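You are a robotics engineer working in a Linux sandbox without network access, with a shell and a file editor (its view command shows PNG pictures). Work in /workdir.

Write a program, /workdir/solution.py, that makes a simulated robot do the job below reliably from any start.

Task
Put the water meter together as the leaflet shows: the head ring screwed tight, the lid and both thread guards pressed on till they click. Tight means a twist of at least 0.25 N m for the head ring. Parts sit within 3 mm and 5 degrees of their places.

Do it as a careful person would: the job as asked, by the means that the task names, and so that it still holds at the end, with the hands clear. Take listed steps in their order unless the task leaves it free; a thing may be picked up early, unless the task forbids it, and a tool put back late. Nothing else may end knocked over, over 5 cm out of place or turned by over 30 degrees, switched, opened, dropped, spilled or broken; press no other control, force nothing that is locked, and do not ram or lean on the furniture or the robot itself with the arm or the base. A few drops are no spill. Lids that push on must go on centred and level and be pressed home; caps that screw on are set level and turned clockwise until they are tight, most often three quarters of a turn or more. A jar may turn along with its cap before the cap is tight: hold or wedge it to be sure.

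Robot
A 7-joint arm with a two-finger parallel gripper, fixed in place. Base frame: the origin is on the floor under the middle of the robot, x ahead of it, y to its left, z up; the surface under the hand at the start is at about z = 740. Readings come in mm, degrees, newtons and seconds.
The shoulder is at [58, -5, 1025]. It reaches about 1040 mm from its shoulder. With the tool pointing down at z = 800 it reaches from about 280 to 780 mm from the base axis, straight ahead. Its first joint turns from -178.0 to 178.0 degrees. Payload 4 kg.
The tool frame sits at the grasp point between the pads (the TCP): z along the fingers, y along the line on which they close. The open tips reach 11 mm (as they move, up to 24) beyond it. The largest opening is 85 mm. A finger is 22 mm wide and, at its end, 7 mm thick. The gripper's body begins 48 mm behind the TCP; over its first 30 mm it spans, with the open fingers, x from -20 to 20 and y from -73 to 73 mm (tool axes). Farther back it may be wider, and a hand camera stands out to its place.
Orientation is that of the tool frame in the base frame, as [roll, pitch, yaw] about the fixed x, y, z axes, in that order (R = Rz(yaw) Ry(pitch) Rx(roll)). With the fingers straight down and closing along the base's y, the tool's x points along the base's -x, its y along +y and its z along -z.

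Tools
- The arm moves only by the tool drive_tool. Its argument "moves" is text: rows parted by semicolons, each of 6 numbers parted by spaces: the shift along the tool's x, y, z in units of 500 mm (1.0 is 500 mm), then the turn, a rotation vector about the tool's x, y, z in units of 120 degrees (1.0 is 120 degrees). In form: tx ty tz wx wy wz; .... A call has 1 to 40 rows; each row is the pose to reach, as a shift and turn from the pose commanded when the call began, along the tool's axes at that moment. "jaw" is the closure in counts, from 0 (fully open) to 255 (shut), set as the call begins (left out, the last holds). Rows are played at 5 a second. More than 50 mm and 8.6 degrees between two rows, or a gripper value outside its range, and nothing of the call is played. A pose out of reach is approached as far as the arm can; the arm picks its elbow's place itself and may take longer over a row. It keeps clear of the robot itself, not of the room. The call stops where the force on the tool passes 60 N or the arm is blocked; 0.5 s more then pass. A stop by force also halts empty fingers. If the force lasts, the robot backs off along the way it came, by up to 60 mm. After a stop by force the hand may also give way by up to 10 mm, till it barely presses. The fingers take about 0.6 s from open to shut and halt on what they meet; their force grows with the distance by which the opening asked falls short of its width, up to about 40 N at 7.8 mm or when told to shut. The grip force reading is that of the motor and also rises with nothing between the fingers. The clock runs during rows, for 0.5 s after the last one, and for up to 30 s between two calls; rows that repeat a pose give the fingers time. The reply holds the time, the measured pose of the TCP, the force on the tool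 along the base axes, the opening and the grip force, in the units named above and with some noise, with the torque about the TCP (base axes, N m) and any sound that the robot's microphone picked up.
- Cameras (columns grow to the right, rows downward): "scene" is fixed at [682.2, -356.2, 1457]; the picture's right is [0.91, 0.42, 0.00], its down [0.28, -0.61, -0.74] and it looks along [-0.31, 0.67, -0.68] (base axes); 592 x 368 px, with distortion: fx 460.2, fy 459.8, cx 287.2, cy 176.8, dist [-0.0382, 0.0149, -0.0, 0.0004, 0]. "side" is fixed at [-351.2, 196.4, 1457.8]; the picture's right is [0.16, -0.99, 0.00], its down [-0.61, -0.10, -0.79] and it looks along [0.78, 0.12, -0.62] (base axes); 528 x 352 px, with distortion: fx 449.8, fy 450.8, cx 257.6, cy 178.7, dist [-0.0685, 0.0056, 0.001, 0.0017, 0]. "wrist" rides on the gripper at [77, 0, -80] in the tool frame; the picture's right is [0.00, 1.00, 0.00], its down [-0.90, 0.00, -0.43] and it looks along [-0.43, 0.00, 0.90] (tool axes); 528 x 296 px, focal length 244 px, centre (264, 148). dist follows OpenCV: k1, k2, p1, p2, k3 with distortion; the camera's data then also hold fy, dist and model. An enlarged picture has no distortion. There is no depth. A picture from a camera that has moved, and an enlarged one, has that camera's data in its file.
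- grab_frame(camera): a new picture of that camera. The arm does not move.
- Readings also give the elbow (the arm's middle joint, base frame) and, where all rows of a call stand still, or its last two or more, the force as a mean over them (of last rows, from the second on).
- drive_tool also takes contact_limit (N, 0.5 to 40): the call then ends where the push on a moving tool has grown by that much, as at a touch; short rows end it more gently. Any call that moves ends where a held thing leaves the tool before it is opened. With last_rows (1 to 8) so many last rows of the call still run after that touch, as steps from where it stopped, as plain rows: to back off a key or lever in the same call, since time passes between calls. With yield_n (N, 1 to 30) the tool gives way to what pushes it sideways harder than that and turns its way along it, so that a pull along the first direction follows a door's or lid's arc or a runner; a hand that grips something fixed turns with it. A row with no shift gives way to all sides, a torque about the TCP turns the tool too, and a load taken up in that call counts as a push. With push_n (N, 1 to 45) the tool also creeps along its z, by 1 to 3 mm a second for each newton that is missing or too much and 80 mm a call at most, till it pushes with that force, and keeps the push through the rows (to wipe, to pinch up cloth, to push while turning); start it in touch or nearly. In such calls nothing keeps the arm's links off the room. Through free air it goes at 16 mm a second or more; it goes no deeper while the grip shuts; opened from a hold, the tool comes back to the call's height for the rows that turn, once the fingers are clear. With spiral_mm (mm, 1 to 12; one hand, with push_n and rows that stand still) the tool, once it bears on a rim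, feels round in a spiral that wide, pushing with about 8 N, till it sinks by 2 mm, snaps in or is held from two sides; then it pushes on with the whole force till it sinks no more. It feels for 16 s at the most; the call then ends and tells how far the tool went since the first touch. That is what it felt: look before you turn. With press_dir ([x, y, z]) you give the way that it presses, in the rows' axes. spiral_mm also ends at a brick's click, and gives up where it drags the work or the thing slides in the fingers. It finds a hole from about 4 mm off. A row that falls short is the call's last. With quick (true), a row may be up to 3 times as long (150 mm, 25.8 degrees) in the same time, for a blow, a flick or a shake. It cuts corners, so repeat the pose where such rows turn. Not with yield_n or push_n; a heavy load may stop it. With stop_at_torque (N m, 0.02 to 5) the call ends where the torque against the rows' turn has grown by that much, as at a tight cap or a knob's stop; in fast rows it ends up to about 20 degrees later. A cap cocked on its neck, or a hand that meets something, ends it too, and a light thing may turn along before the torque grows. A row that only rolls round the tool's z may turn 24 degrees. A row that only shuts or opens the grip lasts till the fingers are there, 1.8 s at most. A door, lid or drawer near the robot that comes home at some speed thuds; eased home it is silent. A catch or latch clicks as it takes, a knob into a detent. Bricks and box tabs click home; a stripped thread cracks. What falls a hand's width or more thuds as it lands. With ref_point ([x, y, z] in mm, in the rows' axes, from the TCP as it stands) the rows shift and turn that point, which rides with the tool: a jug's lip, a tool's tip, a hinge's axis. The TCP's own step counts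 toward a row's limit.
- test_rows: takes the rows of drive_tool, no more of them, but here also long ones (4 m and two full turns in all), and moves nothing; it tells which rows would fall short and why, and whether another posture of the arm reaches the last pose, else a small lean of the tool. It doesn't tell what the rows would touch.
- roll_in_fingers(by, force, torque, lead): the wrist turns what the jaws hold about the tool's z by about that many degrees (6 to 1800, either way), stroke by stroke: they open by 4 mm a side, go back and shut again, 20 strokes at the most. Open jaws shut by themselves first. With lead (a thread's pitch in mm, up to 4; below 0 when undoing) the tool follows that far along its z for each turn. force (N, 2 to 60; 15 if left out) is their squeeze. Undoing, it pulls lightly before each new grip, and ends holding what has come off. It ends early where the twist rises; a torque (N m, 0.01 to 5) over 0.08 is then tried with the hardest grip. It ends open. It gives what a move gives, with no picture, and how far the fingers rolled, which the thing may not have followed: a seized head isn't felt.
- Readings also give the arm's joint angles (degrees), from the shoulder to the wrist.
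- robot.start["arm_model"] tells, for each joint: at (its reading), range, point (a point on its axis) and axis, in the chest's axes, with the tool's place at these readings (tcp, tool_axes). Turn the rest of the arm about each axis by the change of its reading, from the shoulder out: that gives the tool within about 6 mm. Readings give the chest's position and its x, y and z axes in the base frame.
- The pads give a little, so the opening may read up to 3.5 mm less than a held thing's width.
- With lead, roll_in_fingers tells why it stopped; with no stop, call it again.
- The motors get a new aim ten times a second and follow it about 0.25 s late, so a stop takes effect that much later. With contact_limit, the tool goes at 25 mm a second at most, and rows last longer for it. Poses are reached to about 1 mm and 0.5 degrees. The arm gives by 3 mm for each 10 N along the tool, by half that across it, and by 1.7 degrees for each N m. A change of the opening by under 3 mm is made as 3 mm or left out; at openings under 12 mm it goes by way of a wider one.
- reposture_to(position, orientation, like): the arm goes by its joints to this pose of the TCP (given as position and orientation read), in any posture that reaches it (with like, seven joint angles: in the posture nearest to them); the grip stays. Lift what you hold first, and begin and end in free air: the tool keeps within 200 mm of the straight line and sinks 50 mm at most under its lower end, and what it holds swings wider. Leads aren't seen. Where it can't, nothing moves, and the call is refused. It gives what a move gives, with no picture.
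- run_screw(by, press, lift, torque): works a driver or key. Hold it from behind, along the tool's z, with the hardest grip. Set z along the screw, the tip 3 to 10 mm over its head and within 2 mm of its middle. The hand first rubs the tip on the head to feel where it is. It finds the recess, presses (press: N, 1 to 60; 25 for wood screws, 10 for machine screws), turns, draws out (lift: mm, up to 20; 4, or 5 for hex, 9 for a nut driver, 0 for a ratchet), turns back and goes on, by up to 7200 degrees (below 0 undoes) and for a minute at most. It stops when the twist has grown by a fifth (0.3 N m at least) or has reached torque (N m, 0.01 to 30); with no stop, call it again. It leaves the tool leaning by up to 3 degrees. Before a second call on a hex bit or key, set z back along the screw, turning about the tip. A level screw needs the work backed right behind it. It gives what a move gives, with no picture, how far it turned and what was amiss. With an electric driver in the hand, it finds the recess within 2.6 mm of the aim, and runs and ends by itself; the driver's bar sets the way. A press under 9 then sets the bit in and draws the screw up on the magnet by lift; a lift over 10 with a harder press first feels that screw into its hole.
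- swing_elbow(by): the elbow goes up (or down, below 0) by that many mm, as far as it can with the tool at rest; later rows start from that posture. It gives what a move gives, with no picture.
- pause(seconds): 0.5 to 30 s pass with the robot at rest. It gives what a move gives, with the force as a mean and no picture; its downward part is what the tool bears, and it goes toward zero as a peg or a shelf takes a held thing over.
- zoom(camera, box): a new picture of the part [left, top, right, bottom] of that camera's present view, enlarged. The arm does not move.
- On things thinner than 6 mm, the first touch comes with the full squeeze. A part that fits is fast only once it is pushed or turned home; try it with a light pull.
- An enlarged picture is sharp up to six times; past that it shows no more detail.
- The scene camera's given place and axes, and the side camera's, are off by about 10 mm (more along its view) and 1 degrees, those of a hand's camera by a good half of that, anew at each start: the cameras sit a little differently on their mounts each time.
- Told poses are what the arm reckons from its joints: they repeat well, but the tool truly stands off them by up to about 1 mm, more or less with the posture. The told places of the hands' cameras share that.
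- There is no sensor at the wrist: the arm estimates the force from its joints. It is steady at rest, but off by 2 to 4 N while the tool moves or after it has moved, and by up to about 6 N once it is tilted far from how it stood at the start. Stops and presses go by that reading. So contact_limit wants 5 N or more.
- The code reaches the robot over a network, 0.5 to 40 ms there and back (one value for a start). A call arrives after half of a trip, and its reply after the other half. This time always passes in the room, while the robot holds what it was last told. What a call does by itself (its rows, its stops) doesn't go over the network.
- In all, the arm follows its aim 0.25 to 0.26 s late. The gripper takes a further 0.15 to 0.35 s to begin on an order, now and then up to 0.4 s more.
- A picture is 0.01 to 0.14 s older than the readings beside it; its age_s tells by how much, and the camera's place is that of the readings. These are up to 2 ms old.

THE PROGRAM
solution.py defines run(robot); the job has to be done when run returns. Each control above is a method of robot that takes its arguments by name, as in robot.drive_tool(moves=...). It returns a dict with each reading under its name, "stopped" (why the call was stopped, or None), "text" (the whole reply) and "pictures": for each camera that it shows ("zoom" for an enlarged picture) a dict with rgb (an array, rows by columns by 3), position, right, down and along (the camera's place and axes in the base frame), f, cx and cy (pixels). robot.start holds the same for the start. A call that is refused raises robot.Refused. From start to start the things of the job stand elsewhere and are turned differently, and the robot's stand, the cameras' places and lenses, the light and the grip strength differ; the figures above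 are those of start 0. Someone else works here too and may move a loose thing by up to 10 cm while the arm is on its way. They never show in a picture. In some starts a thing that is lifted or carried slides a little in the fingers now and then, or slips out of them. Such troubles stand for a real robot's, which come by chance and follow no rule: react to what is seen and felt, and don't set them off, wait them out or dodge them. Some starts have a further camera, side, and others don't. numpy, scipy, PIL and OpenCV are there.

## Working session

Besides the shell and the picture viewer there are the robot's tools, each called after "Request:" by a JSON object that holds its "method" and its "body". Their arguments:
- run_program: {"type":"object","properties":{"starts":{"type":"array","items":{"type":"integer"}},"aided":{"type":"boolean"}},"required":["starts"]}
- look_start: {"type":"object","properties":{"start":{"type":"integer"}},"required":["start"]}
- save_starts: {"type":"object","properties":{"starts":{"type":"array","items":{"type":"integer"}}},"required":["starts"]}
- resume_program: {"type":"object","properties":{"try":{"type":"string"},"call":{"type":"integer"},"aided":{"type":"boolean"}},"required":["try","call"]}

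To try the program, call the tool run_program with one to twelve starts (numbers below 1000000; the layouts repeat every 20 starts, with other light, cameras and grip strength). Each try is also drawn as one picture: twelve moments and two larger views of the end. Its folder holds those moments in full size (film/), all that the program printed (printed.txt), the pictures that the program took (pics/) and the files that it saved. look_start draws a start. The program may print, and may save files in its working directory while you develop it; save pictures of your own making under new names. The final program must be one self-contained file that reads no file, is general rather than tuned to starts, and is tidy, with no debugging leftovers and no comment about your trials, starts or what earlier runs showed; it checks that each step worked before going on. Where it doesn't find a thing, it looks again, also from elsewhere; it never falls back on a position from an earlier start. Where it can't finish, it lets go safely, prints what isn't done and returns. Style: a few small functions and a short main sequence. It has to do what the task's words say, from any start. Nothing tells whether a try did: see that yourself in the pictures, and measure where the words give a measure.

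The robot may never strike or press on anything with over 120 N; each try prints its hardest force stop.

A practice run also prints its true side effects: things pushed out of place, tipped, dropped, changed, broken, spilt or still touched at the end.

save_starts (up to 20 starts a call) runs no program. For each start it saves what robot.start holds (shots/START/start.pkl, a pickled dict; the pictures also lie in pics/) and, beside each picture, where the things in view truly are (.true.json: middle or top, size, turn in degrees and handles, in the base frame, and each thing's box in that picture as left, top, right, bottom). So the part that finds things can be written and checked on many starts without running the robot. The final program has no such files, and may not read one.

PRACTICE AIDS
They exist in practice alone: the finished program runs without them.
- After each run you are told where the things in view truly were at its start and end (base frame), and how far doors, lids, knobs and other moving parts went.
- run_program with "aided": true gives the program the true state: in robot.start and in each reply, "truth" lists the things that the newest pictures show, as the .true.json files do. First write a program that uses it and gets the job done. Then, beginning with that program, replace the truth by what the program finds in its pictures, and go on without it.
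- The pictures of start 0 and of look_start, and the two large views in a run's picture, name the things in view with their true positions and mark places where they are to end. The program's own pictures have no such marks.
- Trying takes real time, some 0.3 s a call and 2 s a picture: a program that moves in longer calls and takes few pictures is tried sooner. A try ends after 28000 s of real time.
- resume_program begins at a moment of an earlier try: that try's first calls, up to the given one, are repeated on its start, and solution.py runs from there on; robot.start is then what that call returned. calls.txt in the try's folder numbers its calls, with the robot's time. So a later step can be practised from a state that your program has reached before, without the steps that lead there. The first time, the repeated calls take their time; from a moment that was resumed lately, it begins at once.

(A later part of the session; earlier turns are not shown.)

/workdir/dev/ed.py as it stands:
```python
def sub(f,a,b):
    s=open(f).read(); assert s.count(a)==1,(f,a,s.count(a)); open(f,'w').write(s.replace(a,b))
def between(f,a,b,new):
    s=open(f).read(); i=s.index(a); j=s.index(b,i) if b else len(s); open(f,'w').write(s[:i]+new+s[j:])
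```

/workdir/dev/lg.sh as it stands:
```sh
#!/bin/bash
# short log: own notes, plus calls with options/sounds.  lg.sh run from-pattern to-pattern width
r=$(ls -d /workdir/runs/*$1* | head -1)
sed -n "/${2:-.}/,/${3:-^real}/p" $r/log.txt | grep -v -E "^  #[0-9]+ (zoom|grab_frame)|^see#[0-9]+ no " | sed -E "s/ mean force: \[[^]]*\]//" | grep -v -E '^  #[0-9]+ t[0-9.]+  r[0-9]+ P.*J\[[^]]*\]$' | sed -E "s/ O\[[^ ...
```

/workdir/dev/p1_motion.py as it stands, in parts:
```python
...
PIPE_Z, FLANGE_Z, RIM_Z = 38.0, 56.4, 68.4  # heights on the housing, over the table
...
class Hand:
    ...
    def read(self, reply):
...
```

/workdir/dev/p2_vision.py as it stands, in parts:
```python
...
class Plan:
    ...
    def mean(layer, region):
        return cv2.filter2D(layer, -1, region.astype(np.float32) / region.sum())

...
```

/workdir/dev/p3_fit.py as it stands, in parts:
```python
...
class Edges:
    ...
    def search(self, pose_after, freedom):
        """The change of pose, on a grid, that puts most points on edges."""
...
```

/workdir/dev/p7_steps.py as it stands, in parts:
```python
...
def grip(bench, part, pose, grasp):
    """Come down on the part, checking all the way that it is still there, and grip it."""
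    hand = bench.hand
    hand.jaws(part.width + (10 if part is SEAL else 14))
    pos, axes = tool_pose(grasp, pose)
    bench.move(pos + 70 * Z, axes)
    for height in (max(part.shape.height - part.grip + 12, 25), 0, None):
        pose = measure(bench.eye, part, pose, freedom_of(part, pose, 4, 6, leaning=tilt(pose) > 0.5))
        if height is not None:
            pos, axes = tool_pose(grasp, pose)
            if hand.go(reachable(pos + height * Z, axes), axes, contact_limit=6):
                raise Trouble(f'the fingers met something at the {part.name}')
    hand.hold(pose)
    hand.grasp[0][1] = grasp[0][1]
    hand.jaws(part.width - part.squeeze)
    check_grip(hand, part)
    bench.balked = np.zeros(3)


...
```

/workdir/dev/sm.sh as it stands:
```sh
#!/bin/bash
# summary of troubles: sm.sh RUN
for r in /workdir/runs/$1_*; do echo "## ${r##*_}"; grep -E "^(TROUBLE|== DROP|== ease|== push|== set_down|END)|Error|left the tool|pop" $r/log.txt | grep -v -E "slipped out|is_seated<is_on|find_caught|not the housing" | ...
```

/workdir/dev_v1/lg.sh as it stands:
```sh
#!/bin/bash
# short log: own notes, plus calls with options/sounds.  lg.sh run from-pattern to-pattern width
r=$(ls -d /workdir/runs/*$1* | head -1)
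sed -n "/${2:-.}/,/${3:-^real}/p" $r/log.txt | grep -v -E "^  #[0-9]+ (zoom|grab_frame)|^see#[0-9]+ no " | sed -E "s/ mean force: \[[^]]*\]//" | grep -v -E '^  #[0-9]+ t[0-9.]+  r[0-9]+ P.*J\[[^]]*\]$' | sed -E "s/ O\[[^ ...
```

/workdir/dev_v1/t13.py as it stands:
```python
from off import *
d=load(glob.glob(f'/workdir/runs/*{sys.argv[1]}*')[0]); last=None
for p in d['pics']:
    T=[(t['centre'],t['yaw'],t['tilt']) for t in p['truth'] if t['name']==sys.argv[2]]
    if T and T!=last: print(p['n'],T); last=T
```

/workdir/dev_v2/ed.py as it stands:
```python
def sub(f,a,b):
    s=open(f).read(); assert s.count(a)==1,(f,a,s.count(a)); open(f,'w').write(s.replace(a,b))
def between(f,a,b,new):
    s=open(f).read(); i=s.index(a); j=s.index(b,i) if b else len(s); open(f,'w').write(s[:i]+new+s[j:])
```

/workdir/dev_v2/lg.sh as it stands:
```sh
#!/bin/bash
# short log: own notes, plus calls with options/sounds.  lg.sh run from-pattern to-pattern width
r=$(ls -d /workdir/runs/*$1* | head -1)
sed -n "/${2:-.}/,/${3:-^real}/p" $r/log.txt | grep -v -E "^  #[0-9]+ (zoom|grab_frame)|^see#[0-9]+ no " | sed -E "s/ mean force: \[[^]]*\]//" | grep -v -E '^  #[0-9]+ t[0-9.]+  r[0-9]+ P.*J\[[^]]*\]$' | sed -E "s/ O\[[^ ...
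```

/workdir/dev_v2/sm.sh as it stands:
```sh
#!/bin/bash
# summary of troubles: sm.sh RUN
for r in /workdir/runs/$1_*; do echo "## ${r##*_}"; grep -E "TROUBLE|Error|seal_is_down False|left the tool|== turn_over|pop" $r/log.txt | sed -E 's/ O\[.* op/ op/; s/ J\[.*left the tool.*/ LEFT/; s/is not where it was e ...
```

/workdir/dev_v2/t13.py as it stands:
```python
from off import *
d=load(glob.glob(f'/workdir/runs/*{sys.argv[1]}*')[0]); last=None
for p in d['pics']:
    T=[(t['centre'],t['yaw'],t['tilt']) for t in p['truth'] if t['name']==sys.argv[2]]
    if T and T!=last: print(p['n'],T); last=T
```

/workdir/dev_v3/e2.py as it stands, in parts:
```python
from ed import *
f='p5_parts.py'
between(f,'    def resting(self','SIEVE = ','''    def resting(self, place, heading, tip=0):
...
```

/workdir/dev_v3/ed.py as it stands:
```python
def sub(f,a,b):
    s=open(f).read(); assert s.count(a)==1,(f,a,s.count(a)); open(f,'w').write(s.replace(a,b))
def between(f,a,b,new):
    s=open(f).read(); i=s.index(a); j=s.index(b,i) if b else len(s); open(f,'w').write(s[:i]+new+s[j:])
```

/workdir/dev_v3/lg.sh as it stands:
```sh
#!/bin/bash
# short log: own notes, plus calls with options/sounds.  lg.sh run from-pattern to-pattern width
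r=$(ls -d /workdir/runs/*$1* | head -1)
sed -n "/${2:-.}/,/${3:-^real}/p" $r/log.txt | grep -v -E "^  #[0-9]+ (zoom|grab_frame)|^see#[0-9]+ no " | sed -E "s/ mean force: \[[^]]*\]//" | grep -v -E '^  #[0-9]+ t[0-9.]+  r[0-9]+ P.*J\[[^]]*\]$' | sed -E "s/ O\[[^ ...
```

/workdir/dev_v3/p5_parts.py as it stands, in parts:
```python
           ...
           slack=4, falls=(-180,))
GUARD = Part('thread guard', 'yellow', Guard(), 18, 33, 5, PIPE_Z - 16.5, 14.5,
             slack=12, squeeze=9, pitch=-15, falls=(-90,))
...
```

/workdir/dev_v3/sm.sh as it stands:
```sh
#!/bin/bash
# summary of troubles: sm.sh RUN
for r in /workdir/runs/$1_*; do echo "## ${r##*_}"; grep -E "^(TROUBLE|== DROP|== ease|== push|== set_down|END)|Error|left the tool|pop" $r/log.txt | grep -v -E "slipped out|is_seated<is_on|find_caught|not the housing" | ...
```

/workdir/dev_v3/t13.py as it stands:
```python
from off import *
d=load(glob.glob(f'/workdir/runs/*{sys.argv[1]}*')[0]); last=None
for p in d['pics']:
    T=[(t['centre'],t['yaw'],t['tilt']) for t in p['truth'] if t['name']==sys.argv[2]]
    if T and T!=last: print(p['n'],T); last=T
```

Request:
{"method": "run_program", "body": {"starts": [33,34,35,36,39,40,41,42], "aided": true}}

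```text
start 33: the program ran to its end; ended at 637 s after 391 calls; force stops 0; side effects: none; picture: runs/037_start33/film.png
truly, at the start (base frame, mm): sieve basket middle [559.0, 358.0, 752.0], turned -107.0 degrees; measuring cup middle [440.0, 496.0, 755.0], turned -137.0 degrees; impeller middle [411.0, 121.0, 763.0], turned -56.0 degrees; bearing plate middle [246.0, 351.0, 747.0], turned -45.0 degrees; dial register middle [191.0, 424.0, 752.0], turned -143.0 degrees; seal ring middle [456.0, 195.0, 752.0], turned -45.0 degrees; head ring middle [542.0, 242.0, 771.0], turned -159.0 degrees; dial lid middle [501.0, 456.0, 746.0], turned -55.0 degrees; thread guard middle [247.0, 277.0, 756.0], turned -71.0 degrees; thread guard middle [310.0, 258.0, 756.0], turned -93.0 degrees
truly, at the end (base frame, mm): sieve basket middle [417.0, 360.0, 804.0], turned -52.0 degrees; measuring cup middle [417.0, 360.0, 810.0], turned -100.0 degrees; impeller middle [418.0, 361.0, 821.0], turned 6.0 degrees; bearing plate middle [417.0, 361.0, 828.0], turned -20.0 degrees; dial register middle [418.0, 361.0, 847.0], turned -128.0 degrees; seal ring middle [417.0, 360.0, 798.0], turned 50.0 degrees; head ring middle [417.0, 361.0, 832.0], turned -93.0 degrees; dial lid middle [417.0, 361.0, 863.0], turned -9.0 degrees; thread guard middle [460.0, 318.0, 777.0], turned 44.0 degrees; thread guard middle [374.0, 404.0, 777.0], turned -134.0 degrees; leaflet middle [582.0, 622.0, 873.0], turned -42.0 degrees
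truly, parts that move: brown mailer right inner wall turns from 90 (shut) to 0 (open) degrees: 0 at the start, 0 to 0 on the way, 0 at the end; brown mailer right wall top turns from 90 (shut) to 0 (open) degrees: 0 at the start, 0 to 0 on the way, 0 at the end

start 34: the program ran to its end; ended at 602 s after 380 calls; force stops 0; side effects: none; picture: runs/037_start34/film.png
truly, at the start (base frame, mm): sieve basket middle [356.0, 228.0, 752.0], turned -131.0 degrees; measuring cup middle [489.0, 267.0, 755.0], turned -133.0 degrees; impeller middle [435.0, 150.0, 763.0], turned -51.0 degrees; bearing plate middle [571.0, 464.0, 747.0], turned 60.0 degrees; dial register middle [230.0, 563.0, 752.0], turned 48.0 degrees; seal ring middle [526.0, 197.0, 752.0], turned -49.0 degrees; head ring middle [356.0, 410.0, 771.0], turned 64.0 degrees; dial lid middle [603.0, 280.0, 746.0], turned -162.0 degrees; thread guard middle [320.0, 335.0, 756.0], turned -98.0 degrees; thread guard middle [399.0, 263.0, 756.0], turned -110.0 degrees
truly, at the end (base frame, mm): sieve basket middle [488.0, 361.0, 804.0], turned -65.0 degrees; measuring cup middle [488.0, 361.0, 810.0], turned -79.0 degrees; impeller middle [488.0, 361.0, 821.0], turned 6.0 degrees; bearing plate middle [487.0, 362.0, 828.0], turned 4.0 degrees; dial register middle [488.0, 361.0, 847.0], turned 63.0 degrees; seal ring middle [488.0, 361.0, 798.0], turned 31.0 degrees; head ring middle [488.0, 361.0, 832.0], turned 99.0 degrees; dial lid middle [488.0, 361.0, 863.0], turned -127.0 degrees; thread guard middle [445.0, 404.0, 777.0], turned 47.0 degrees; thread guard middle [531.0, 318.0, 777.0], turned -135.0 degrees; leaflet middle [706.0, 540.0, 873.0], turned -45.0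 degrees
truly, parts that move: brown mailer right inner wall turns from 90 (shut) to 0 (open) degrees: 0 at the start, 0 to 0 on the way, 0 at the end; brown mailer right wall top turns from 90 (shut) to 0 (open) degrees: 0 at the start, 0 to 0 on the way, 0 at the end; brown mailer right outer wall turns from 90 (shut) to 0 (open) degrees: -0 at the start, -0 to -0 on the way, -0 at the end; brown mailer right back ear turns from 90 (shut) to 0 (open) degrees: 0 at the start, 0 to 0 on the way, 0 at the end; brown mailer right front ear turns from 90 (shut) to 0 (open) degrees: -0 at the start, -0 to -0 on the way, -0 at the end

start 35: the program ran to its end; ended at 613 s after 381 calls; force stops 0; side effects: none; picture: runs/037_start35/film.png
truly, at the start (base frame, mm): sieve basket middle [185.0, 468.0, 752.0], turned 7.0 degrees; measuring cup middle [246.0, 649.0, 755.0], turned -128.0 degrees; impeller middle [351.0, 442.0, 763.0], turned -20.0 degrees; bearing plate middle [303.0, 587.0, 747.0], turned 18.0 degrees; dial register middle [375.0, 559.0, 752.0], turned 70.0 degrees; seal ring middle [492.0, 301.0, 752.0], turned -48.0 degrees; head ring middle [456.0, 591.0, 771.0], turned -40.0 degrees; dial lid middle [551.0, 413.0, 746.0], turned 41.0 degrees; thread guard middle [327.0, 338.0, 756.0], turned -119.0 degrees; thread guard middle [396.0, 319.0, 756.0], turned -119.0 degrees
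truly, at the end (base frame, mm): sieve basket middle [452.0, 467.0, 804.0], turned 23.0 degrees; impeller middle [453.0, 467.0, 821.0], turned 6.0 degrees; bearing plate middle [452.0, 467.0, 828.0], turned 44.0 degrees; dial register middle [452.0, 467.0, 847.0], turned 46.0 degrees; seal ring middle [452.0, 467.0, 798.0], turned 44.0 degrees; head ring middle [453.0, 467.0, 832.0], turned -5.0 degrees; dial lid middle [453.0, 467.0, 863.0], turned 167.0 degrees; thread guard middle [495.0, 424.0, 777.0], turned 45.0 degrees; thread guard middle [410.0, 510.0, 777.0], turned 45.0 degrees; leaflet middle [645.0, 639.0, 873.0], turned -44.0 degrees
truly, parts that move: brown mailer right inner wall turns from 90 (shut) to 0 (open) degrees: 0 at the start, 0 to 0 on the way, 0 at the end; brown mailer right wall top turns from 90 (shut) to 0 (open) degrees: 0 at the start, 0 to 0 on the way, 0 at the end; brown mailer right outer wall turns from 90 (shut) to 0 (open) degrees: -0 at the start, -0 to -0 on the way, -0 at the end; brown mailer right front ear turns from 90 (shut) to 0 (open) degrees: -0 at the start, -0 to -0 on the way, -0 at the end

start 36: the program ran to its end; ended at 605 s after 383 calls; force stops 0; side effects: none; picture: runs/037_start36/film.png
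truly, at the start (base frame, mm): sieve basket middle [502.0, 441.0, 752.0], turned 25.0 degrees; measuring cup middle [439.0, 410.0, 755.0], turned 30.0 degrees; impeller middle [391.0, 590.0, 763.0], turned -75.0 degrees; bearing plate middle [248.0, 422.0, 747.0], turned -8.0 degrees; dial register middle [376.0, 445.0, 752.0], turned 124.0 degrees; seal ring middle [562.0, 159.0, 752.0], turned -45.0 degrees; head ring middle [619.0, 73.0, 771.0], turned -120.0 degrees; dial lid middle [682.0, 322.0, 746.0], turned 166.0 degrees; thread guard middle [334.0, 362.0, 756.0], turned -87.0 degrees; thread guard middle [379.0, 247.0, 756.0], turned -130.0 degrees; seal tin middle [127.0, 608.0, 748.0], turned -45.0 degrees; brown mailer right inner wall middle [51.0, 677.0, 741.0], turned to 0.0 degrees (shut 90.0, open 0.0)
truly, at the end (base frame, mm): sieve basket middle [523.0, 326.0, 804.0], turned 81.0 degrees; measuring cup middle [523.0, 325.0, 810.0], turned 66.0 degrees; impeller middle [523.0, 325.0, 821.0], turned -45.0 degrees; bearing plate middle [522.0, 325.0, 828.0], turned 18.0 degrees; dial register middle [523.0, 326.0, 847.0], turned 160.0 degrees; seal ring middle [523.0, 325.0, 798.0], turned 59.0 degrees; head ring middle [523.0, 325.0, 832.0], turned -41.0 degrees; dial lid middle [523.0, 325.0, 863.0], turned -129.0 degrees; thread guard middle [480.0, 368.0, 777.0], turned 49.0 degrees; thread guard middle [566.0, 282.0, 777.0], turned 46.0 degrees; leaflet middle [806.0, 453.0, 873.0], turned -37.0 degrees
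truly, parts that move: brown mailer right inner wall turns from 90 (shut) to 0 (open) degrees: 0 at the start, 0 to 0 on the way, 0 at the end; brown mailer right wall top turns from 90 (shut) to 0 (open) degrees: 0 at the start, 0 to 0 on the way, 0 at the end; brown mailer right lid wing turns from 90 (shut) to 0 (open) degrees: 0 at the start, 0 to 0 on the way, 0 at the end; brown mailer right back ear turns from 90 (shut) to 0 (open) degrees: 0 at the start, 0 to 0 on the way, 0 at the end; brown mailer right outer wall turns from 90 (shut) to 0 (open) degrees: -0 at the start, -0 to -0 on the way, -0 at the end; brown mailer right front ear turns from 90 (shut) to 0 (open) degrees: -0 at the start, -0 to -0 on the way, -0 at the end

start 39: the program ran to its end; ended at 668 s after 404 calls; force stops 0; side effects: none; picture: runs/037_start39/film.png
truly, at the start (base frame, mm): sieve basket middle [214.0, 374.0, 752.0], turned -99.0 degrees; measuring cup middle [303.0, 408.0, 755.0], turned -138.0 degrees; impeller middle [529.0, 466.0, 763.0], turned 149.0 degrees; bearing plate middle [361.0, 458.0, 747.0], turned -59.0 degrees; dial register middle [338.0, 568.0, 752.0], turned -51.0 degrees; seal ring middle [491.0, 230.0, 752.0], turned -45.0 degrees; head ring middle [426.0, 160.0, 771.0], turned 149.0 degrees; dial lid middle [607.0, 307.0, 746.0], turned 126.0 degrees; thread guard middle [381.0, 348.0, 756.0], turned -90.0 degrees; thread guard middle [301.0, 308.0, 756.0], turned -84.0 degrees; seal tin middle [56.0, 679.0, 748.0], turned -45.0 degrees; brown mailer right inner wall middle [-20.0, 748.0, 741.0], turned to 0.0 degrees (shut 90.0, open 0.0)
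truly, at the end (base frame, mm): sieve basket middle [452.0, 395.0, 804.0], turned -72.0 degrees; measuring cup middle [452.0, 396.0, 810.0], turned -101.0 degrees; impeller middle [452.0, 396.0, 821.0], turned -146.0 degrees; bearing plate middle [452.0, 397.0, 828.0], turned -52.0 degrees; dial register middle [453.0, 396.0, 847.0], turned -24.0 degrees; seal ring middle [453.0, 397.0, 798.0], turned -58.0 degrees; head ring middle [452.0, 396.0, 832.0], turned -153.0 degrees; dial lid middle [452.0, 396.0, 863.0], turned -169.0 degrees; thread guard middle [495.0, 353.0, 777.0], turned -134.0 degrees; thread guard middle [410.0, 439.0, 777.0], turned -135.0 degrees; leaflet middle [710.0, 540.0, 873.0], turned -39.0 degrees
truly, parts that move: brown mailer right inner wall turns from 90 (shut) to 0 (open) degrees: 0 at the start, 0 to 0 on the way, 0 at the end; brown mailer right wall top turns from 90 (shut) to 0 (open) degrees: 0 at the start, 0 to 0 on the way, 0 at the end

start 40: the program ran to its end; ended at 810 s after 485 calls; force stops 0; side effects: none; picture: runs/037_start40/film.png
truly, at the start (base frame, mm): sieve basket middle [250.0, 366.0, 752.0], turned 73.0 degrees; measuring cup middle [326.0, 639.0, 755.0], turned -177.0 degrees; impeller middle [380.0, 243.0, 763.0], turned 166.0 degrees; bearing plate middle [356.0, 390.0, 747.0], turned 27.0 degrees; dial register middle [145.0, 442.0, 752.0], turned 141.0 degrees; seal ring middle [491.0, 159.0, 752.0], turned -45.0 degrees; head ring middle [405.0, 106.0, 771.0], turned 14.0 degrees; dial lid middle [544.0, 77.0, 746.0], turned 64.0 degrees; thread guard middle [294.0, 429.0, 756.0], turned -127.0 degrees; thread guard middle [357.0, 191.0, 756.0], turned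 -102.0 degrees; leaflet middle [653.0, 472.0, 873.0], turned -27.0 degrees
truly, at the end (base frame, mm): sieve basket middle [452.0, 326.0, 804.0], turned 98.0 degrees; measuring cup middle [452.0, 326.0, 810.0], turned 158.0 degrees; impeller middle [453.0, 326.0, 821.0], turned -148.0 degrees; bearing plate middle [452.0, 326.0, 828.0], turned 42.0 degrees; dial register middle [453.0, 325.0, 847.0], turned 152.0 degrees; seal ring middle [453.0, 325.0, 798.0], turned 56.0 degrees; head ring middle [452.0, 325.0, 832.0], turned 83.0 degrees; dial lid middle [452.0, 325.0, 863.0], turned 146.0 degrees; thread guard middle [410.0, 368.0, 777.0], turned 45.0 degrees; thread guard middle [495.0, 283.0, 777.0], turned -136.0 degrees; leaflet middle [653.0, 472.0, 873.0], turned -27.0 degrees
truly, parts that move: brown mailer right inner wall turns from 90 (shut) to 0 (open) degrees: 0 at the start, 0 to 0 on the way, 0 at the end; brown mailer right wall top turns from 90 (shut) to 0 (open) degrees: 0 at the start, 0 to 0 on the way, 0 at the end; brown mailer right outer wall turns from 90 (shut) to 0 (open) degrees: -0 at the start, -0 to -0 on the way, -0 at the end; brown mailer right back ear turns from 90 (shut) to 0 (open) degrees: 0 at the start, 0 to 0 on the way, 0 at the end; brown mailer right lid wing turns from 90 (shut) to 0 (open) degrees: 0 at the start, 0 to 0 on the way, 0 at the end; brown mailer right front ear turns from 90 (shut) to 0 (open) degrees: -0 at the start, -0 to -0 on the way, -0 at the end

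start 41: the program ran to its end; ended at 815 s after 515 calls; force stops 0; side effects: none; picture: runs/037_start41/film.png
truly, at the start (base frame, mm): sieve basket middle [542.0, 186.0, 752.0], turned 145.0 degrees; measuring cup middle [653.0, 506.0, 755.0], turned -168.0 degrees; impeller middle [396.0, 413.0, 763.0], turned 51.0 degrees; bearing plate middle [535.0, 642.0, 747.0], turned 161.0 degrees; dial register middle [297.0, 565.0, 752.0], turned 131.0 degrees; seal ring middle [633.0, 230.0, 752.0], turned -45.0 degrees; head ring middle [720.0, 313.0, 771.0], turned -16.0 degrees; dial lid middle [813.0, 207.0, 746.0], turned -152.0 degrees; thread guard middle [423.0, 483.0, 756.0], turned -72.0 degrees; thread guard middle [512.0, 277.0, 756.0], turned -132.0 degrees
truly, at the end (base frame, mm): sieve basket middle [593.0, 396.0, 804.0], turned -149.0 degrees; measuring cup middle [593.0, 396.0, 810.0], turned -93.0 degrees; impeller middle [594.0, 396.0, 821.0], turned 110.0 degrees; bearing plate middle [594.0, 396.0, 828.0], turned -151.0 degrees; dial register middle [594.0, 396.0, 847.0], turned 156.0 degrees; seal ring middle [594.0, 396.0, 798.0], turned 13.0 degrees; head ring middle [594.0, 396.0, 832.0], turned 89.0 degrees; dial lid middle [594.0, 396.0, 863.0], turned 89.0 degrees; thread guard middle [551.0, 439.0, 777.0], turned 47.0 degrees; thread guard middle [637.0, 353.0, 777.0], turned -135.0 degrees; leaflet middle [855.0, 543.0, 873.0], turned -54.0 degrees
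truly, parts that move: brown mailer right inner wall turns from 90 (shut) to 0 (open) degrees: 0 at the start, 0 to 0 on the way, 0 at the end; brown mailer right outer wall turns from 90 (shut) to 0 (open) degrees: -0 at the start, -0 to -0 on the way, -0 at the end; brown mailer right back ear turns from 90 (shut) to 0 (open) degrees: 0 at the start, 0 to 0 on the way, 0 at the end; brown mailer right lid wing turns from 90 (shut) to 0 (open) degrees: 0 at the start, 0 to 0 on the way, 0 at the end

start 42: the program ran to its end; ended at 1143 s after 635 calls; force stops 0; side effects: none; picture: runs/037_start42/film.png
truly, at the start (base frame, mm): sieve basket middle [511.0, 333.0, 752.0], turned -75.0 degrees; measuring cup middle [341.0, 244.0, 755.0], turned -157.0 degrees; impeller middle [525.0, 214.0, 763.0], turned 178.0 degrees; bearing plate middle [442.0, 333.0, 747.0], turned -64.0 degrees; dial register middle [563.0, -101.0, 752.0], turned -58.0 degrees; seal ring middle [410.0, -85.0, 752.0], turned -90.0 degrees; head ring middle [633.0, -16.0, 771.0], turned 159.0 degrees; dial lid middle [289.0, -49.0, 746.0], turned 127.0 degrees; thread guard middle [441.0, -11.0, 756.0], turned -125.0 degrees; thread guard middle [381.0, 83.0, 756.0], turned -147.0 degrees
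truly, at the end (base frame, mm): sieve basket middle [500.0, 60.0, 804.0], turned -35.0 degrees; measuring cup middle [500.0, 60.0, 810.0], turned -158.0 degrees; impeller middle [500.0, 60.0, 821.0], turned -141.0 degrees; bearing plate middle [499.0, 60.0, 828.0], turned -102.0 degrees; dial register middle [499.0, 59.0, 847.0], turned 2.0 degrees; seal ring middle [499.0, 59.0, 798.0], turned -179.0 degrees; head ring middle [500.0, 60.0, 832.0], turned -159.0 degrees; dial lid middle [500.0, 60.0, 863.0], turned -152.0 degrees; thread guard middle [500.0, -1.0, 777.0], turned -3.0 degrees; thread guard middle [500.0, 120.0, 777.0], turned -1.0 degrees; leaflet middle [804.0, 48.0, 873.0], turned -91.0 degrees
truly, parts that move: brown mailer right inner wall turns from 90 (shut) to 0 (open) degrees: 0 at the start, 0 to 0 on the way, 0 at the end; brown mailer right wall top turns from 90 (shut) to 0 (open) degrees: 0 at the start, 0 to 0 on the way, 0 at the end; brown mailer right back ear turns from 90 (shut) to 0 (open) degrees: 0 at the start, 0 to 0 on the way, 0 at the end; brown mailer right outer wall turns from 90 (shut) to 0 (open) degrees: -0 at the start, -0 to -0 on the way, -0 at the end; brown mailer right lid wing turns from 90 (shut) to 0 (open) degrees: 0 at the start, 0 to 0 on the way, 0 at the end
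```

```bash
cd /workdir/dev; ./sm.sh 037 | cut -c1-900; grep "ok measuring cup is_seated" ../runs/037_start35/log.txt | cut -c1-220; python3 t13.py 037_start35 'measuring cup' 2>&1 | tail -3
```

```text
## start33
! impeller NOT THERE grip;END;
## start34
END;
## start35
END;
## start36
END;
## start39
2 ease_seal_down;END;
## start40
#303 t495.9  r13 P[381.4, 392.6, 835.1] op23.6 g0.0 LEFT;set_down thread guard;! second thread guard NOT THERE grip;END;
## start41
! seal ring NOT THERE see_held<carry;set_down seal ring;#233 t290.1  r3 P[706.6, 166.6, 782.6] op0.0 g31.2 LEFT;#323 t525.1  r25 P[757.4, 239.2, 783.9] op53.2 g0.1 LEFT;#346 t568.1  r22 P[663.3, 316.9, 829.5] op52.1 g0.0 LEFT;END;
## start42
#126 t158.4  r7 P[477.1, 161.8, 850.0] op36.7 g0.0 LEFT;ease_seal_down;#223 t314.0  r35 P[500.7, 58.9, 820.8] op53.4 g0.3 LEFT;ease_seal_down;! thread guard does not go on push_on_guard;set_down thread guard;2 ! fingers met something at the second thread guard grip<pick;! second thread guard NOT THERE measure_loose<look_closely;28 TROUBLE a thing is out of view __init__<fit<fit<good_fits;4 ! second thread guard NOT THERE measure_loose<look_closely;push_clear second thread guard;set_down second thread guard;END;
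see#80 ok measuring cup is_seated<make_fast [452.2  466.77 809.83] d [-0.3  -0.23 -0.67] rot [0.07 0.14 0.  ] tilt 0.2 sup 0.89 col True ('T', [452.0, 467.0, 810.0], 0)
105 [([452.0, 467.0, 810.0], -112.0, 0)]
130 [([452.0, 467.0, 810.0], -113.0, 0)]
186 [([452.0, 467.0, 810.0], -112.0, 0)]
```

```bash
cd /workdir/dev; ./lg.sh 037_start42 'fit_part thread guard' 'fit_part second' 150 | head -44
```

```text
== fit_part thread guard # 322
see#326 ok thread guard find_mouth [380.2 83.0 756.1] d [ 0.6 -0.3 -0.0] rot [ 0. -0. -0.5] tilt 0.0 sup 0.9 T[441, -11, 756], 90) T[381, 83, 756], 90
-> mouth_contrast 0.05
see#332 ok thread guard find_mouth [380.2 83.3 756.1 ] d [-0.2 0.0 -0.0] rot [-0. -0. 0.6] tilt 0.0 sup 0.7 T[441, -11, 756], 90) T[381, 83, 756], 90)
-> mouth_contrast 0.28
-> choose_grasp (array([380.9, 77.0, 767.1]), 'head', 97, 'pitch', -15)
 #334 {'jaw': 115} r1 P[377.7, 97.8, 855.7] F[0.3, -0.9, 0.7] op46.8 g0.0
see#339 ok thread guard grip [380.1 83.4 756.1] d [0.3 0.0 0.0] rot [ 0. -0. 0.1] tilt 0.0 sup 0.8 T[441, -11, 756], 90) T[381, 83, 756], 90)
 #340 {'cl': 6} r3 P[380.8, 77.1, 807.8] F[-1.5, -2, 1.6] op46.8 g0.0
see#341 ok thread guard grip [380.2 83.5 756.2] d [ 0.1 -0.1 0.0] rot [ 0. -0. 0.1] tilt 0.0 sup 0.9 T[441, -11, 756], 90) T[381, 83, 756], 90)
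 #342 {'cl': 6} r4 P[380.8, 77.5, 766.9] F[-0.7, -1.9, 1.9] op46.8 g0.1
see#343 ok thread guard grip [380.2 83.5 756.4] d [-0.0 0.0 0.1] rot [-0. -0. 0.0] tilt 0.0 sup 0.8 T[441, -11, 756], 90) T[381, 83, 756], 90)
 #344 {'jaw': 184} r1 P[380.6, 77.4, 766.9] F[0, -1.8, 1.2] op32.8 g37.1
see#348 ok thread guard see_held [498.5 140.0 823.9] d [2.1 0.1 0.2] rot [ 0.2 -1.3 -0.0] tilt 1.1 sup 0.9 T[441, -11, 756], 90) T[499, 142, 824], 90)
see#350 ok thread guard see_held [499.7 142.0 787.5] d [-0.0 -0.0 -0.2] rot [ 0.1 0.4 -0.0] tilt 0.3 sup 0.8 T[441, -11, 756], 90) T[500, 144, 788], 8
see#353 ok thread guard see_held [499.0 137.8 778.6] d [-0.4 0.1 -0.0] rot [0.0 0.3 0. ] tilt 0.6 sup 0.8 T[441, -11, 756], 90) T[499, 140, 779], 89)
 #356 {'cl': 6} r8 P[499.2, 137.9, 788.4] F[-0.8, -0.8, -1.6] op32.8 g37.3 stopped in row 5: the force on the tool changed by as much as was asked; th
-> insert [-11.0 -0.1 -0.2]
-> press (0, array([-1.7, -0.7, -3.2]))
TROUBLE the thread guard does not go on push_on_guard
== set_down thread guard # 366
 #367 test_rows {} every row is in reach
-> choose_rest ((array([500.8, 217.5, 766.8]), 'head', -100, 'pitch', -15), 'tip', 1)
 #370 {'cl': 6} r3 P[500.1, 217.6, 771.3] F[-1.8, -1, 2] op32.8 g45.9
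 #371 {'cl': 6} r4 P[501.2, 218, 767.7] F[-1.7, -1, 1.4] op32.8 g46.1
 #372 {'jaw': 121} r1 P[501.2, 218, 767.7] F[-1.5, -1, 1.5] op44.9 g0.1
 #374 {'jaw': 85} r1 P[501.1, 217.1, 812.2] F[-1, -1.5, 0.1] op56.9 g0.1
== fit_part thread guard # 374
 #377 {'jaw': 1} r1 P[499.2, 119.5, 931.6] F[-2.4, -1.6, 0.5] op84.6 g0.0
TROUBLE the thread guard is not where it was expected is_seated
see#378 NO thread guard is_seated [498.1 122.5 778.0] d [1.5 2.6 0.5] rot [13.5 -0.0 -0.2 ] tilt 13.5 sup 0.2 col False T[441, -11, 756], 90) T[501, 2
-> is_on ('thread guard', False)
== find_again thread guard # 378
see#381 ok thread guard measure_loose [500.7 210.5 757.4] d [ 1.7 -0.9 -0.7] rot [-0.3 -0.1 7.9] tilt 0.4 sup 0.7 T[441, -11, 756], 90) T[501, 212, 75
see#384 ok thread guard measure_loose [500.6 210.8 756.7] d [-0.0 -0.0 -1.4] rot [ 0.0 -0.9 -3.6] tilt 0.9 sup 0.8 T[441, -11, 756], 90) T[501, 212, 7
see#388 ok thread guard find_mouth [500.3 210.8 756.6 ] d [ 0.0 -0.3 -0.1] rot [-0.0 0.2 -0.0] tilt 0.7 sup 0.9 T[441, -11, 756], 90) T[501, 212, 756]
-> mouth_contrast 0.01
see#394 ok thread guard find_mouth [500.2 210.4 756.0] d [ 0.1 -0.0 -0.5] rot [-0.1 -1.5 0.0] tilt 0.9 sup 0.8 T[441, -11, 756], 90) T[501, 212, 756],
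-> mouth_contrast 0.26
-> choose_grasp (array([501.3, 216.8, 767.5]), 'head', -100, 'pitch', -16)
 #396 {'jaw': 115} r1 P[496.9, 195.9, 856.5] F[0.6, -0.4, 2.1] op46.8 g0.0
see#401 ok thread guard grip [500.4 210.8 756.4] d [ 0.0 0.0 -0.1] rot [-0.4 -0.1 -0.0] tilt 1.0 sup 0.9 T[441, -11, 756], 90) T[501, 212, 756], 90)
 #402 {'cl': 6} r4 P[501, 216.9, 806.8] F[-1.5, -1, -0.3] op46.8 g0.0
see#403 ok thread guard grip [500.5 210.3 756.2] d [ 0.4 0.2 -0.1] rot [ 0.1 -0.1 0.1] tilt 1.0 sup 0.9 T[441, -11, 756], 90) T[501, 212, 756], 90)
```

```bash
cd /workdir/dev; f(){ grep -E "^  #($2) " ../runs/$1/log.txt | sed -E 's/ mean force.*//; s/ J\[[^]]*\]//; s/ O\[[^]]*\]//; s/the force on the tool.*/touch/; s/contact_limit/cl/' | cut -c1-170; }; f 037_start42 '35[5-9]|36[0-6]'; grep -n -E "^-> (insert|press)" ../runs/037_start42/log.txt | tail -7; echo; for r in ../runs/037_*; do grep -E -B2 "^-> press" $r/log.txt >/dev/null; grep -E "^-> insert" $r/log.txt | tail -2 | tr '\n' ' '; echo; done
```

```text
  #355 t616.9  r2 P[499.5, 143.9, 789.5] F[-1.0, -0.9, 1.5] M[-0.09, -0.15, 0.08] op32.8 g37.3
  #356 t618.5 {'cl': 6} r8 P[499.2, 137.9, 788.4] F[-0.8, -0.8, -1.6] M[0.07, -0.16, 0.05] op32.8 g37.3 stopped in row 5: touch
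  #357 t619.6  r3 P[499.1, 137.7, 788.5] F[-0.4, 2.4, -2.7] M[0.15, -0.15, 0.06] op32.8 g37.4
  #358 t620.8  r3 P[499.1, 137.7, 788.5] F[-0.9, 3.5, -2.7] M[0.19, -0.14, 0.05] op32.8 g38.2
  #359 t621.9  r3 P[499.1, 137.6, 788.6] F[-0.3, 6.3, -3.2] M[0.28, -0.09, 0.06] op32.8 g38.2
  #360 t623.0  r3 P[499.1, 137.4, 788.6] F[-0.6, 9.2, -3.8] M[0.32, -0.16, 0.1] op32.8 g37.6
  #361 t624.1  r3 P[499.1, 137.3, 788.5] F[0.1, 10.6, -4.1] M[0.37, -0.15, 0.14] op32.8 g37.5
  #362 t625.2  r3 P[499.1, 137.2, 788.6] F[-0.2, 13.2, -4.5] M[0.43, -0.18, 0.12] op32.8 g37.4
  #363 t626.3  r3 P[499.1, 137.0, 788.6] F[-1.4, 15.3, -4.7] M[0.5, -0.15, 0.08] op32.8 g37.5
  #364 t627.4  r3 P[499.1, 136.9, 788.6] F[-1.2, 18.1, -5.4] M[0.56, -0.13, 0.09] op32.8 g37.0
  #365 t629.0  r5 P[499.4, 137.6, 788.1] F[-1.7, -0.7, -3.2] M[0.06, -0.15, 0.04] op32.8 g37.6
  #366 t631.1  r8 P[499.8, 157.6, 788.6] F[-0.6, 0.3, 0.6] M[-0.28, -0.13, 0.06] op32.8 g37.3
502:-> press (0, array([-1.7, -0.7, -3.2]))
575:-> insert [-0.    0.19 -0.68]
577:-> press (0, array([-1.5,  3.9, -1. ]))
594:-> press (1, array([-0.1,  3.7, -0.2]))
868:-> insert [-0.19  0.27 -0.75]
870:-> press (0, array([-0.5, -5. , -2.3]))
888:-> press (1, array([-1.1, -6.6, -0.1]))

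-> insert [-0.97 -0.13 -0.76] -> insert [-0.46  0.91 -0.83] 
-> insert [-6.65 -0.14 -0.88] -> insert [-4.59 -0.03 -0.84] 
-> insert [-11.29  -0.18  -0.21] -> insert [-11.37  -0.2   -1.13] 
-> insert [-10.9    0.08  -0.33] -> insert [-5.    0.21 -0.6 ] 
-> insert [-9.52 -0.07 -1.18] -> insert [-0.08 -0.21 -1.16] 
-> insert [-1.02  0.2  -0.78] -> insert [-11.91   0.79   0.06] 
-> insert [-11.38   0.13  -0.6 ] -> insert [-0.08 -0.25 -0.96] 
-> insert [-0.    0.19 -0.68] -> insert [-0.19  0.27 -0.75] 
```

```bash
cd /workdir/dev; cat > t30.py <<'E'
import re,glob,sys,numpy as np
rows=[]
for f in sorted(sum([glob.glob(f'/workdir/runs/{r}_*/log.txt') for r in sys.argv[1:]],[])):
    L=open(f).read().split('\n'); part=''
    for i,l in enumerate(L):
        if l.startswith('== fit_part'): part=l
        if l.startswith('-> insert') and 'guard' in part:
            v=np.array(l[11:-1].split(),float)
            P=[np.array(eval(re.search(r' P(\[[^]]*\])',x).group(1))) for x in L[i-2:i] if ' P[' in x]
            F=[np.array(eval(re.search(r' F(\[[^]]*\])',x).group(1))) for x in L[i-2:i] if ' F[' in x]
            if len(P)==2: rows.append((v[0],v[1],v[2],v[2]-(P[1][2]-P[0][2]),F[1][2]-F[0][2]))
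rows=np.array(rows); rows=rows[np.argsort(rows[:,3])]
np.set_printoptions(precision=1,suppress=True,linewidth=150)
print('short, y, z end, z before, dFz')
for c in np.array_split(rows,4): print(len(c),c.mean(0),'stuck',(c[:,0]<-8).sum(), 'in',(c[:,0]>-2).sum())
E
python3 t30.py 031 032 033 037; grep -h "ok.*guard is_seated<make_fast" ../runs/037_*/log.txt | sed -E 's/.*make_fast (\[[^]]*\]) d (\[[^]]*\]).*/\2/' | tr '\n' ' '
```

```text
short, y, z end, z before, dFz
10 [-1.5 -0.  -1.  -0.5 -0.6] stuck 1 in 9
10 [-4.7  0.1 -0.8 -0.1 -1.3] stuck 2 in 4
9 [-8.3 -0.  -0.8  0.2 -1.6] stuck 7 in 2
9 [-6.5  0.1 -0.6  0.6 -2.2] stuck 5 in 4
[-0.6   0.52 -0.22] [-0.21  0.26 -0.05] [-0.15  0.01  0.09] [-0.35 -0.    0.28] [-0.38  1.21 -0.07] [-0.29  1.02  0.13] [-0.27  0.31 -0.11] [-0.4   0.1   0.04] [-0.48 -0.65  0.03] [-0.14 -0.02  0.3 ] [-0.23 -0.03  0.08] [-0.98  0.87  0.2 ] [-0.13  0.65  0.16] [-0.14  0.27  0.37] [-0.3   0.3  -0.16] [-0.29  0.36 -0.07] 
```

```bash
cd /workdir/dev; python3 - <<'E'
from ed import *
sub('p5_parts.py',"33, 5, PIPE_Z - 16.5, 14.5,","33, 5, PIPE_Z - 17.4, 14.5,")
E
grep -E "^-> (calibrate|spot_leaflet)" ../runs/037_start42/log.txt | cut -c1-100; sed -n '/fit_part second/,$p' ../runs/037_start42/log.txt | grep -E "choose_|TROUBLE|stopped|^see.*(grip|look_closely)|push_clear|set_down|mouth_c" | grep -v -E "out of view|is_seated" | sed -E 's/ M\[[^]]*\]//; s/ J\[[^]]*\]//; s/ d \[.* tilt/ tilt/; s/ mean force.*//; s/the force on the tool.*/touch/; s/second thread guard/G2/g; s/<[a-z_<]+//; s/\(.T., \[500.0, 120.0, 777.0\], 90\)//; s/is not where it was expected/NOT THERE/' | grep -v "TROUBLE the G2 NOT" | cut -c1-135 | head -34
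```

```text
-> calibrate (array([499.37,  59.21, 740.  ]), -90.0, array([ 1.38, -3.43,  7.75,  0.31,  0.44, -0.4
-> spot_leaflet (array([704.87,  47.21, 740.  ]), -91, 420)
-> mouth_contrast 0.175
-> mouth_contrast 0.016
-> choose_grasp (array([438.26,  -6.94, 767.13]), 'head', -61, 'pitch', -15)
see#455 ok G2 grip [440.92 -12.36 756.16] tilt 0.0 sup 0.99 col True ('T', [441.0, -11.0, 756.0], 90) 
  #456 t769.6 {'contact_limit': 6} r3 P[437.9, -7.9, 827.4] O[-180.0, 15.2, 118.3] F[-1.8, -1.9, 0.1] op46.8 g0.0 stopped in row 2: tou
TROUBLE the fingers met something at the G2 grip
see#468 ok G2 measure_loose [441.   -11.99 757.32] tilt 0.4 sup 0.5 col True ('T', [441.0, -11.0, 756.0], 90) 
-> mouth_contrast 0.019
-> mouth_contrast 0.179
-> choose_grasp (array([437.87,  -6.34, 768.13]), 'head', -62, 'pitch', -15)
see#485 ok G2 grip [440.82 -11.84 757.02] tilt 0.4 sup 0.95 col True ('T', [441.0, -11.0, 756.0], 90) 
  #486 t833.3 {'contact_limit': 6} r4 P[437.3, -8.1, 824.3] O[-179.7, 15.3, 118.4] F[-0.9, -0.7, 0.1] op46.8 g0.0 stopped in row 3: tou
TROUBLE the fingers met something at the G2 grip
see#498 no G2 measure_loose [440.94 -12.12 757.08] tilt 0.2 sup 0.47 col True ('T', [441.0, -11.0, 756.0], 90) 
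see#503 no G2 measure_loose [494.12 132.36 759.73] tilt 46.5 sup 0.29 col True ('T', [441.0, -11.0, 756.0], 90) 
see#511 no G2 measure_loose [441.14 -12.08 757.4 ] tilt 0.2 sup 0.47 col True ('T', [441.0, -11.0, 756.0], 90) 
see#519 no G2 measure_loose [441.23 -11.57 757.8 ] tilt 0.2 sup 0.46 col True ('T', [441.0, -11.0, 756.0], 90) 
see#524 no G2 measure_loose [509.3  118.88 758.66] tilt 55.4 sup 0.42 col True ('T', [441.0, -11.0, 756.0], 90) 
see#532 ok G2 measure_loose [441.02 -11.89 757.26] tilt 0.3 sup 0.5 col True ('T', [441.0, -11.0, 756.0], 90) 
== push_clear G2 # 532
see#550 ok G2 measure_loose [408.96  26.49 749.54] tilt 90.0 sup 0.98 col True ('T', [409.0, 27.0, 749.0], 180) 
-> choose_fallen_grasp (array([404.86,  33.11, 766.66]), 'head', -58, 'pitch', -30)
see#557 ok G2 grip [408.95  25.74 749.38] tilt 89.4 sup 0.92 col True ('T', [409.0, 27.0, 749.0], 180) 
see#559 ok G2 grip [408.9   25.93 749.69] tilt 89.8 sup 1.0 col True ('T', [409.0, 27.0, 749.0], 180) 
see#561 ok G2 grip [408.98  26.24 750.21] tilt 90.1 sup 0.94 col True ('T', [409.0, 27.0, 749.0], 180) 
== set_down G2 # 562
-> choose_rest ((array([ 525.45, -110.62,  763.12]), 'head', -100, 'pitch', 60), 'tip', 1)
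see#578 ok G2 measure_loose [529.14 -94.24 756.22] tilt 0.6 sup 0.91 col True ('T', [530.0, -94.0, 756.0], 90) 
-> mouth_contrast 0.021
-> mouth_contrast 0.17
-> choose_grasp (array([529.51, -92.25, 767.62]), 'head', -100, 'pitch', -5)
see#595 ok G2 grip [528.8  -94.52 755.94] tilt 0.3 sup 0.97 col True ('T', [530.0, -94.0, 756.0], 90) 
see#597 ok G2 grip [528.88 -94.48 756.  ] tilt 0.3 sup 0.99 col True ('T', [530.0, -94.0, 756.0], 90) 
see#599 ok G2 grip [528.68 -95.   756.14] tilt 0.3 sup 0.96 col False ('T', [530.0, -94.0, 756.0], 90) 
```

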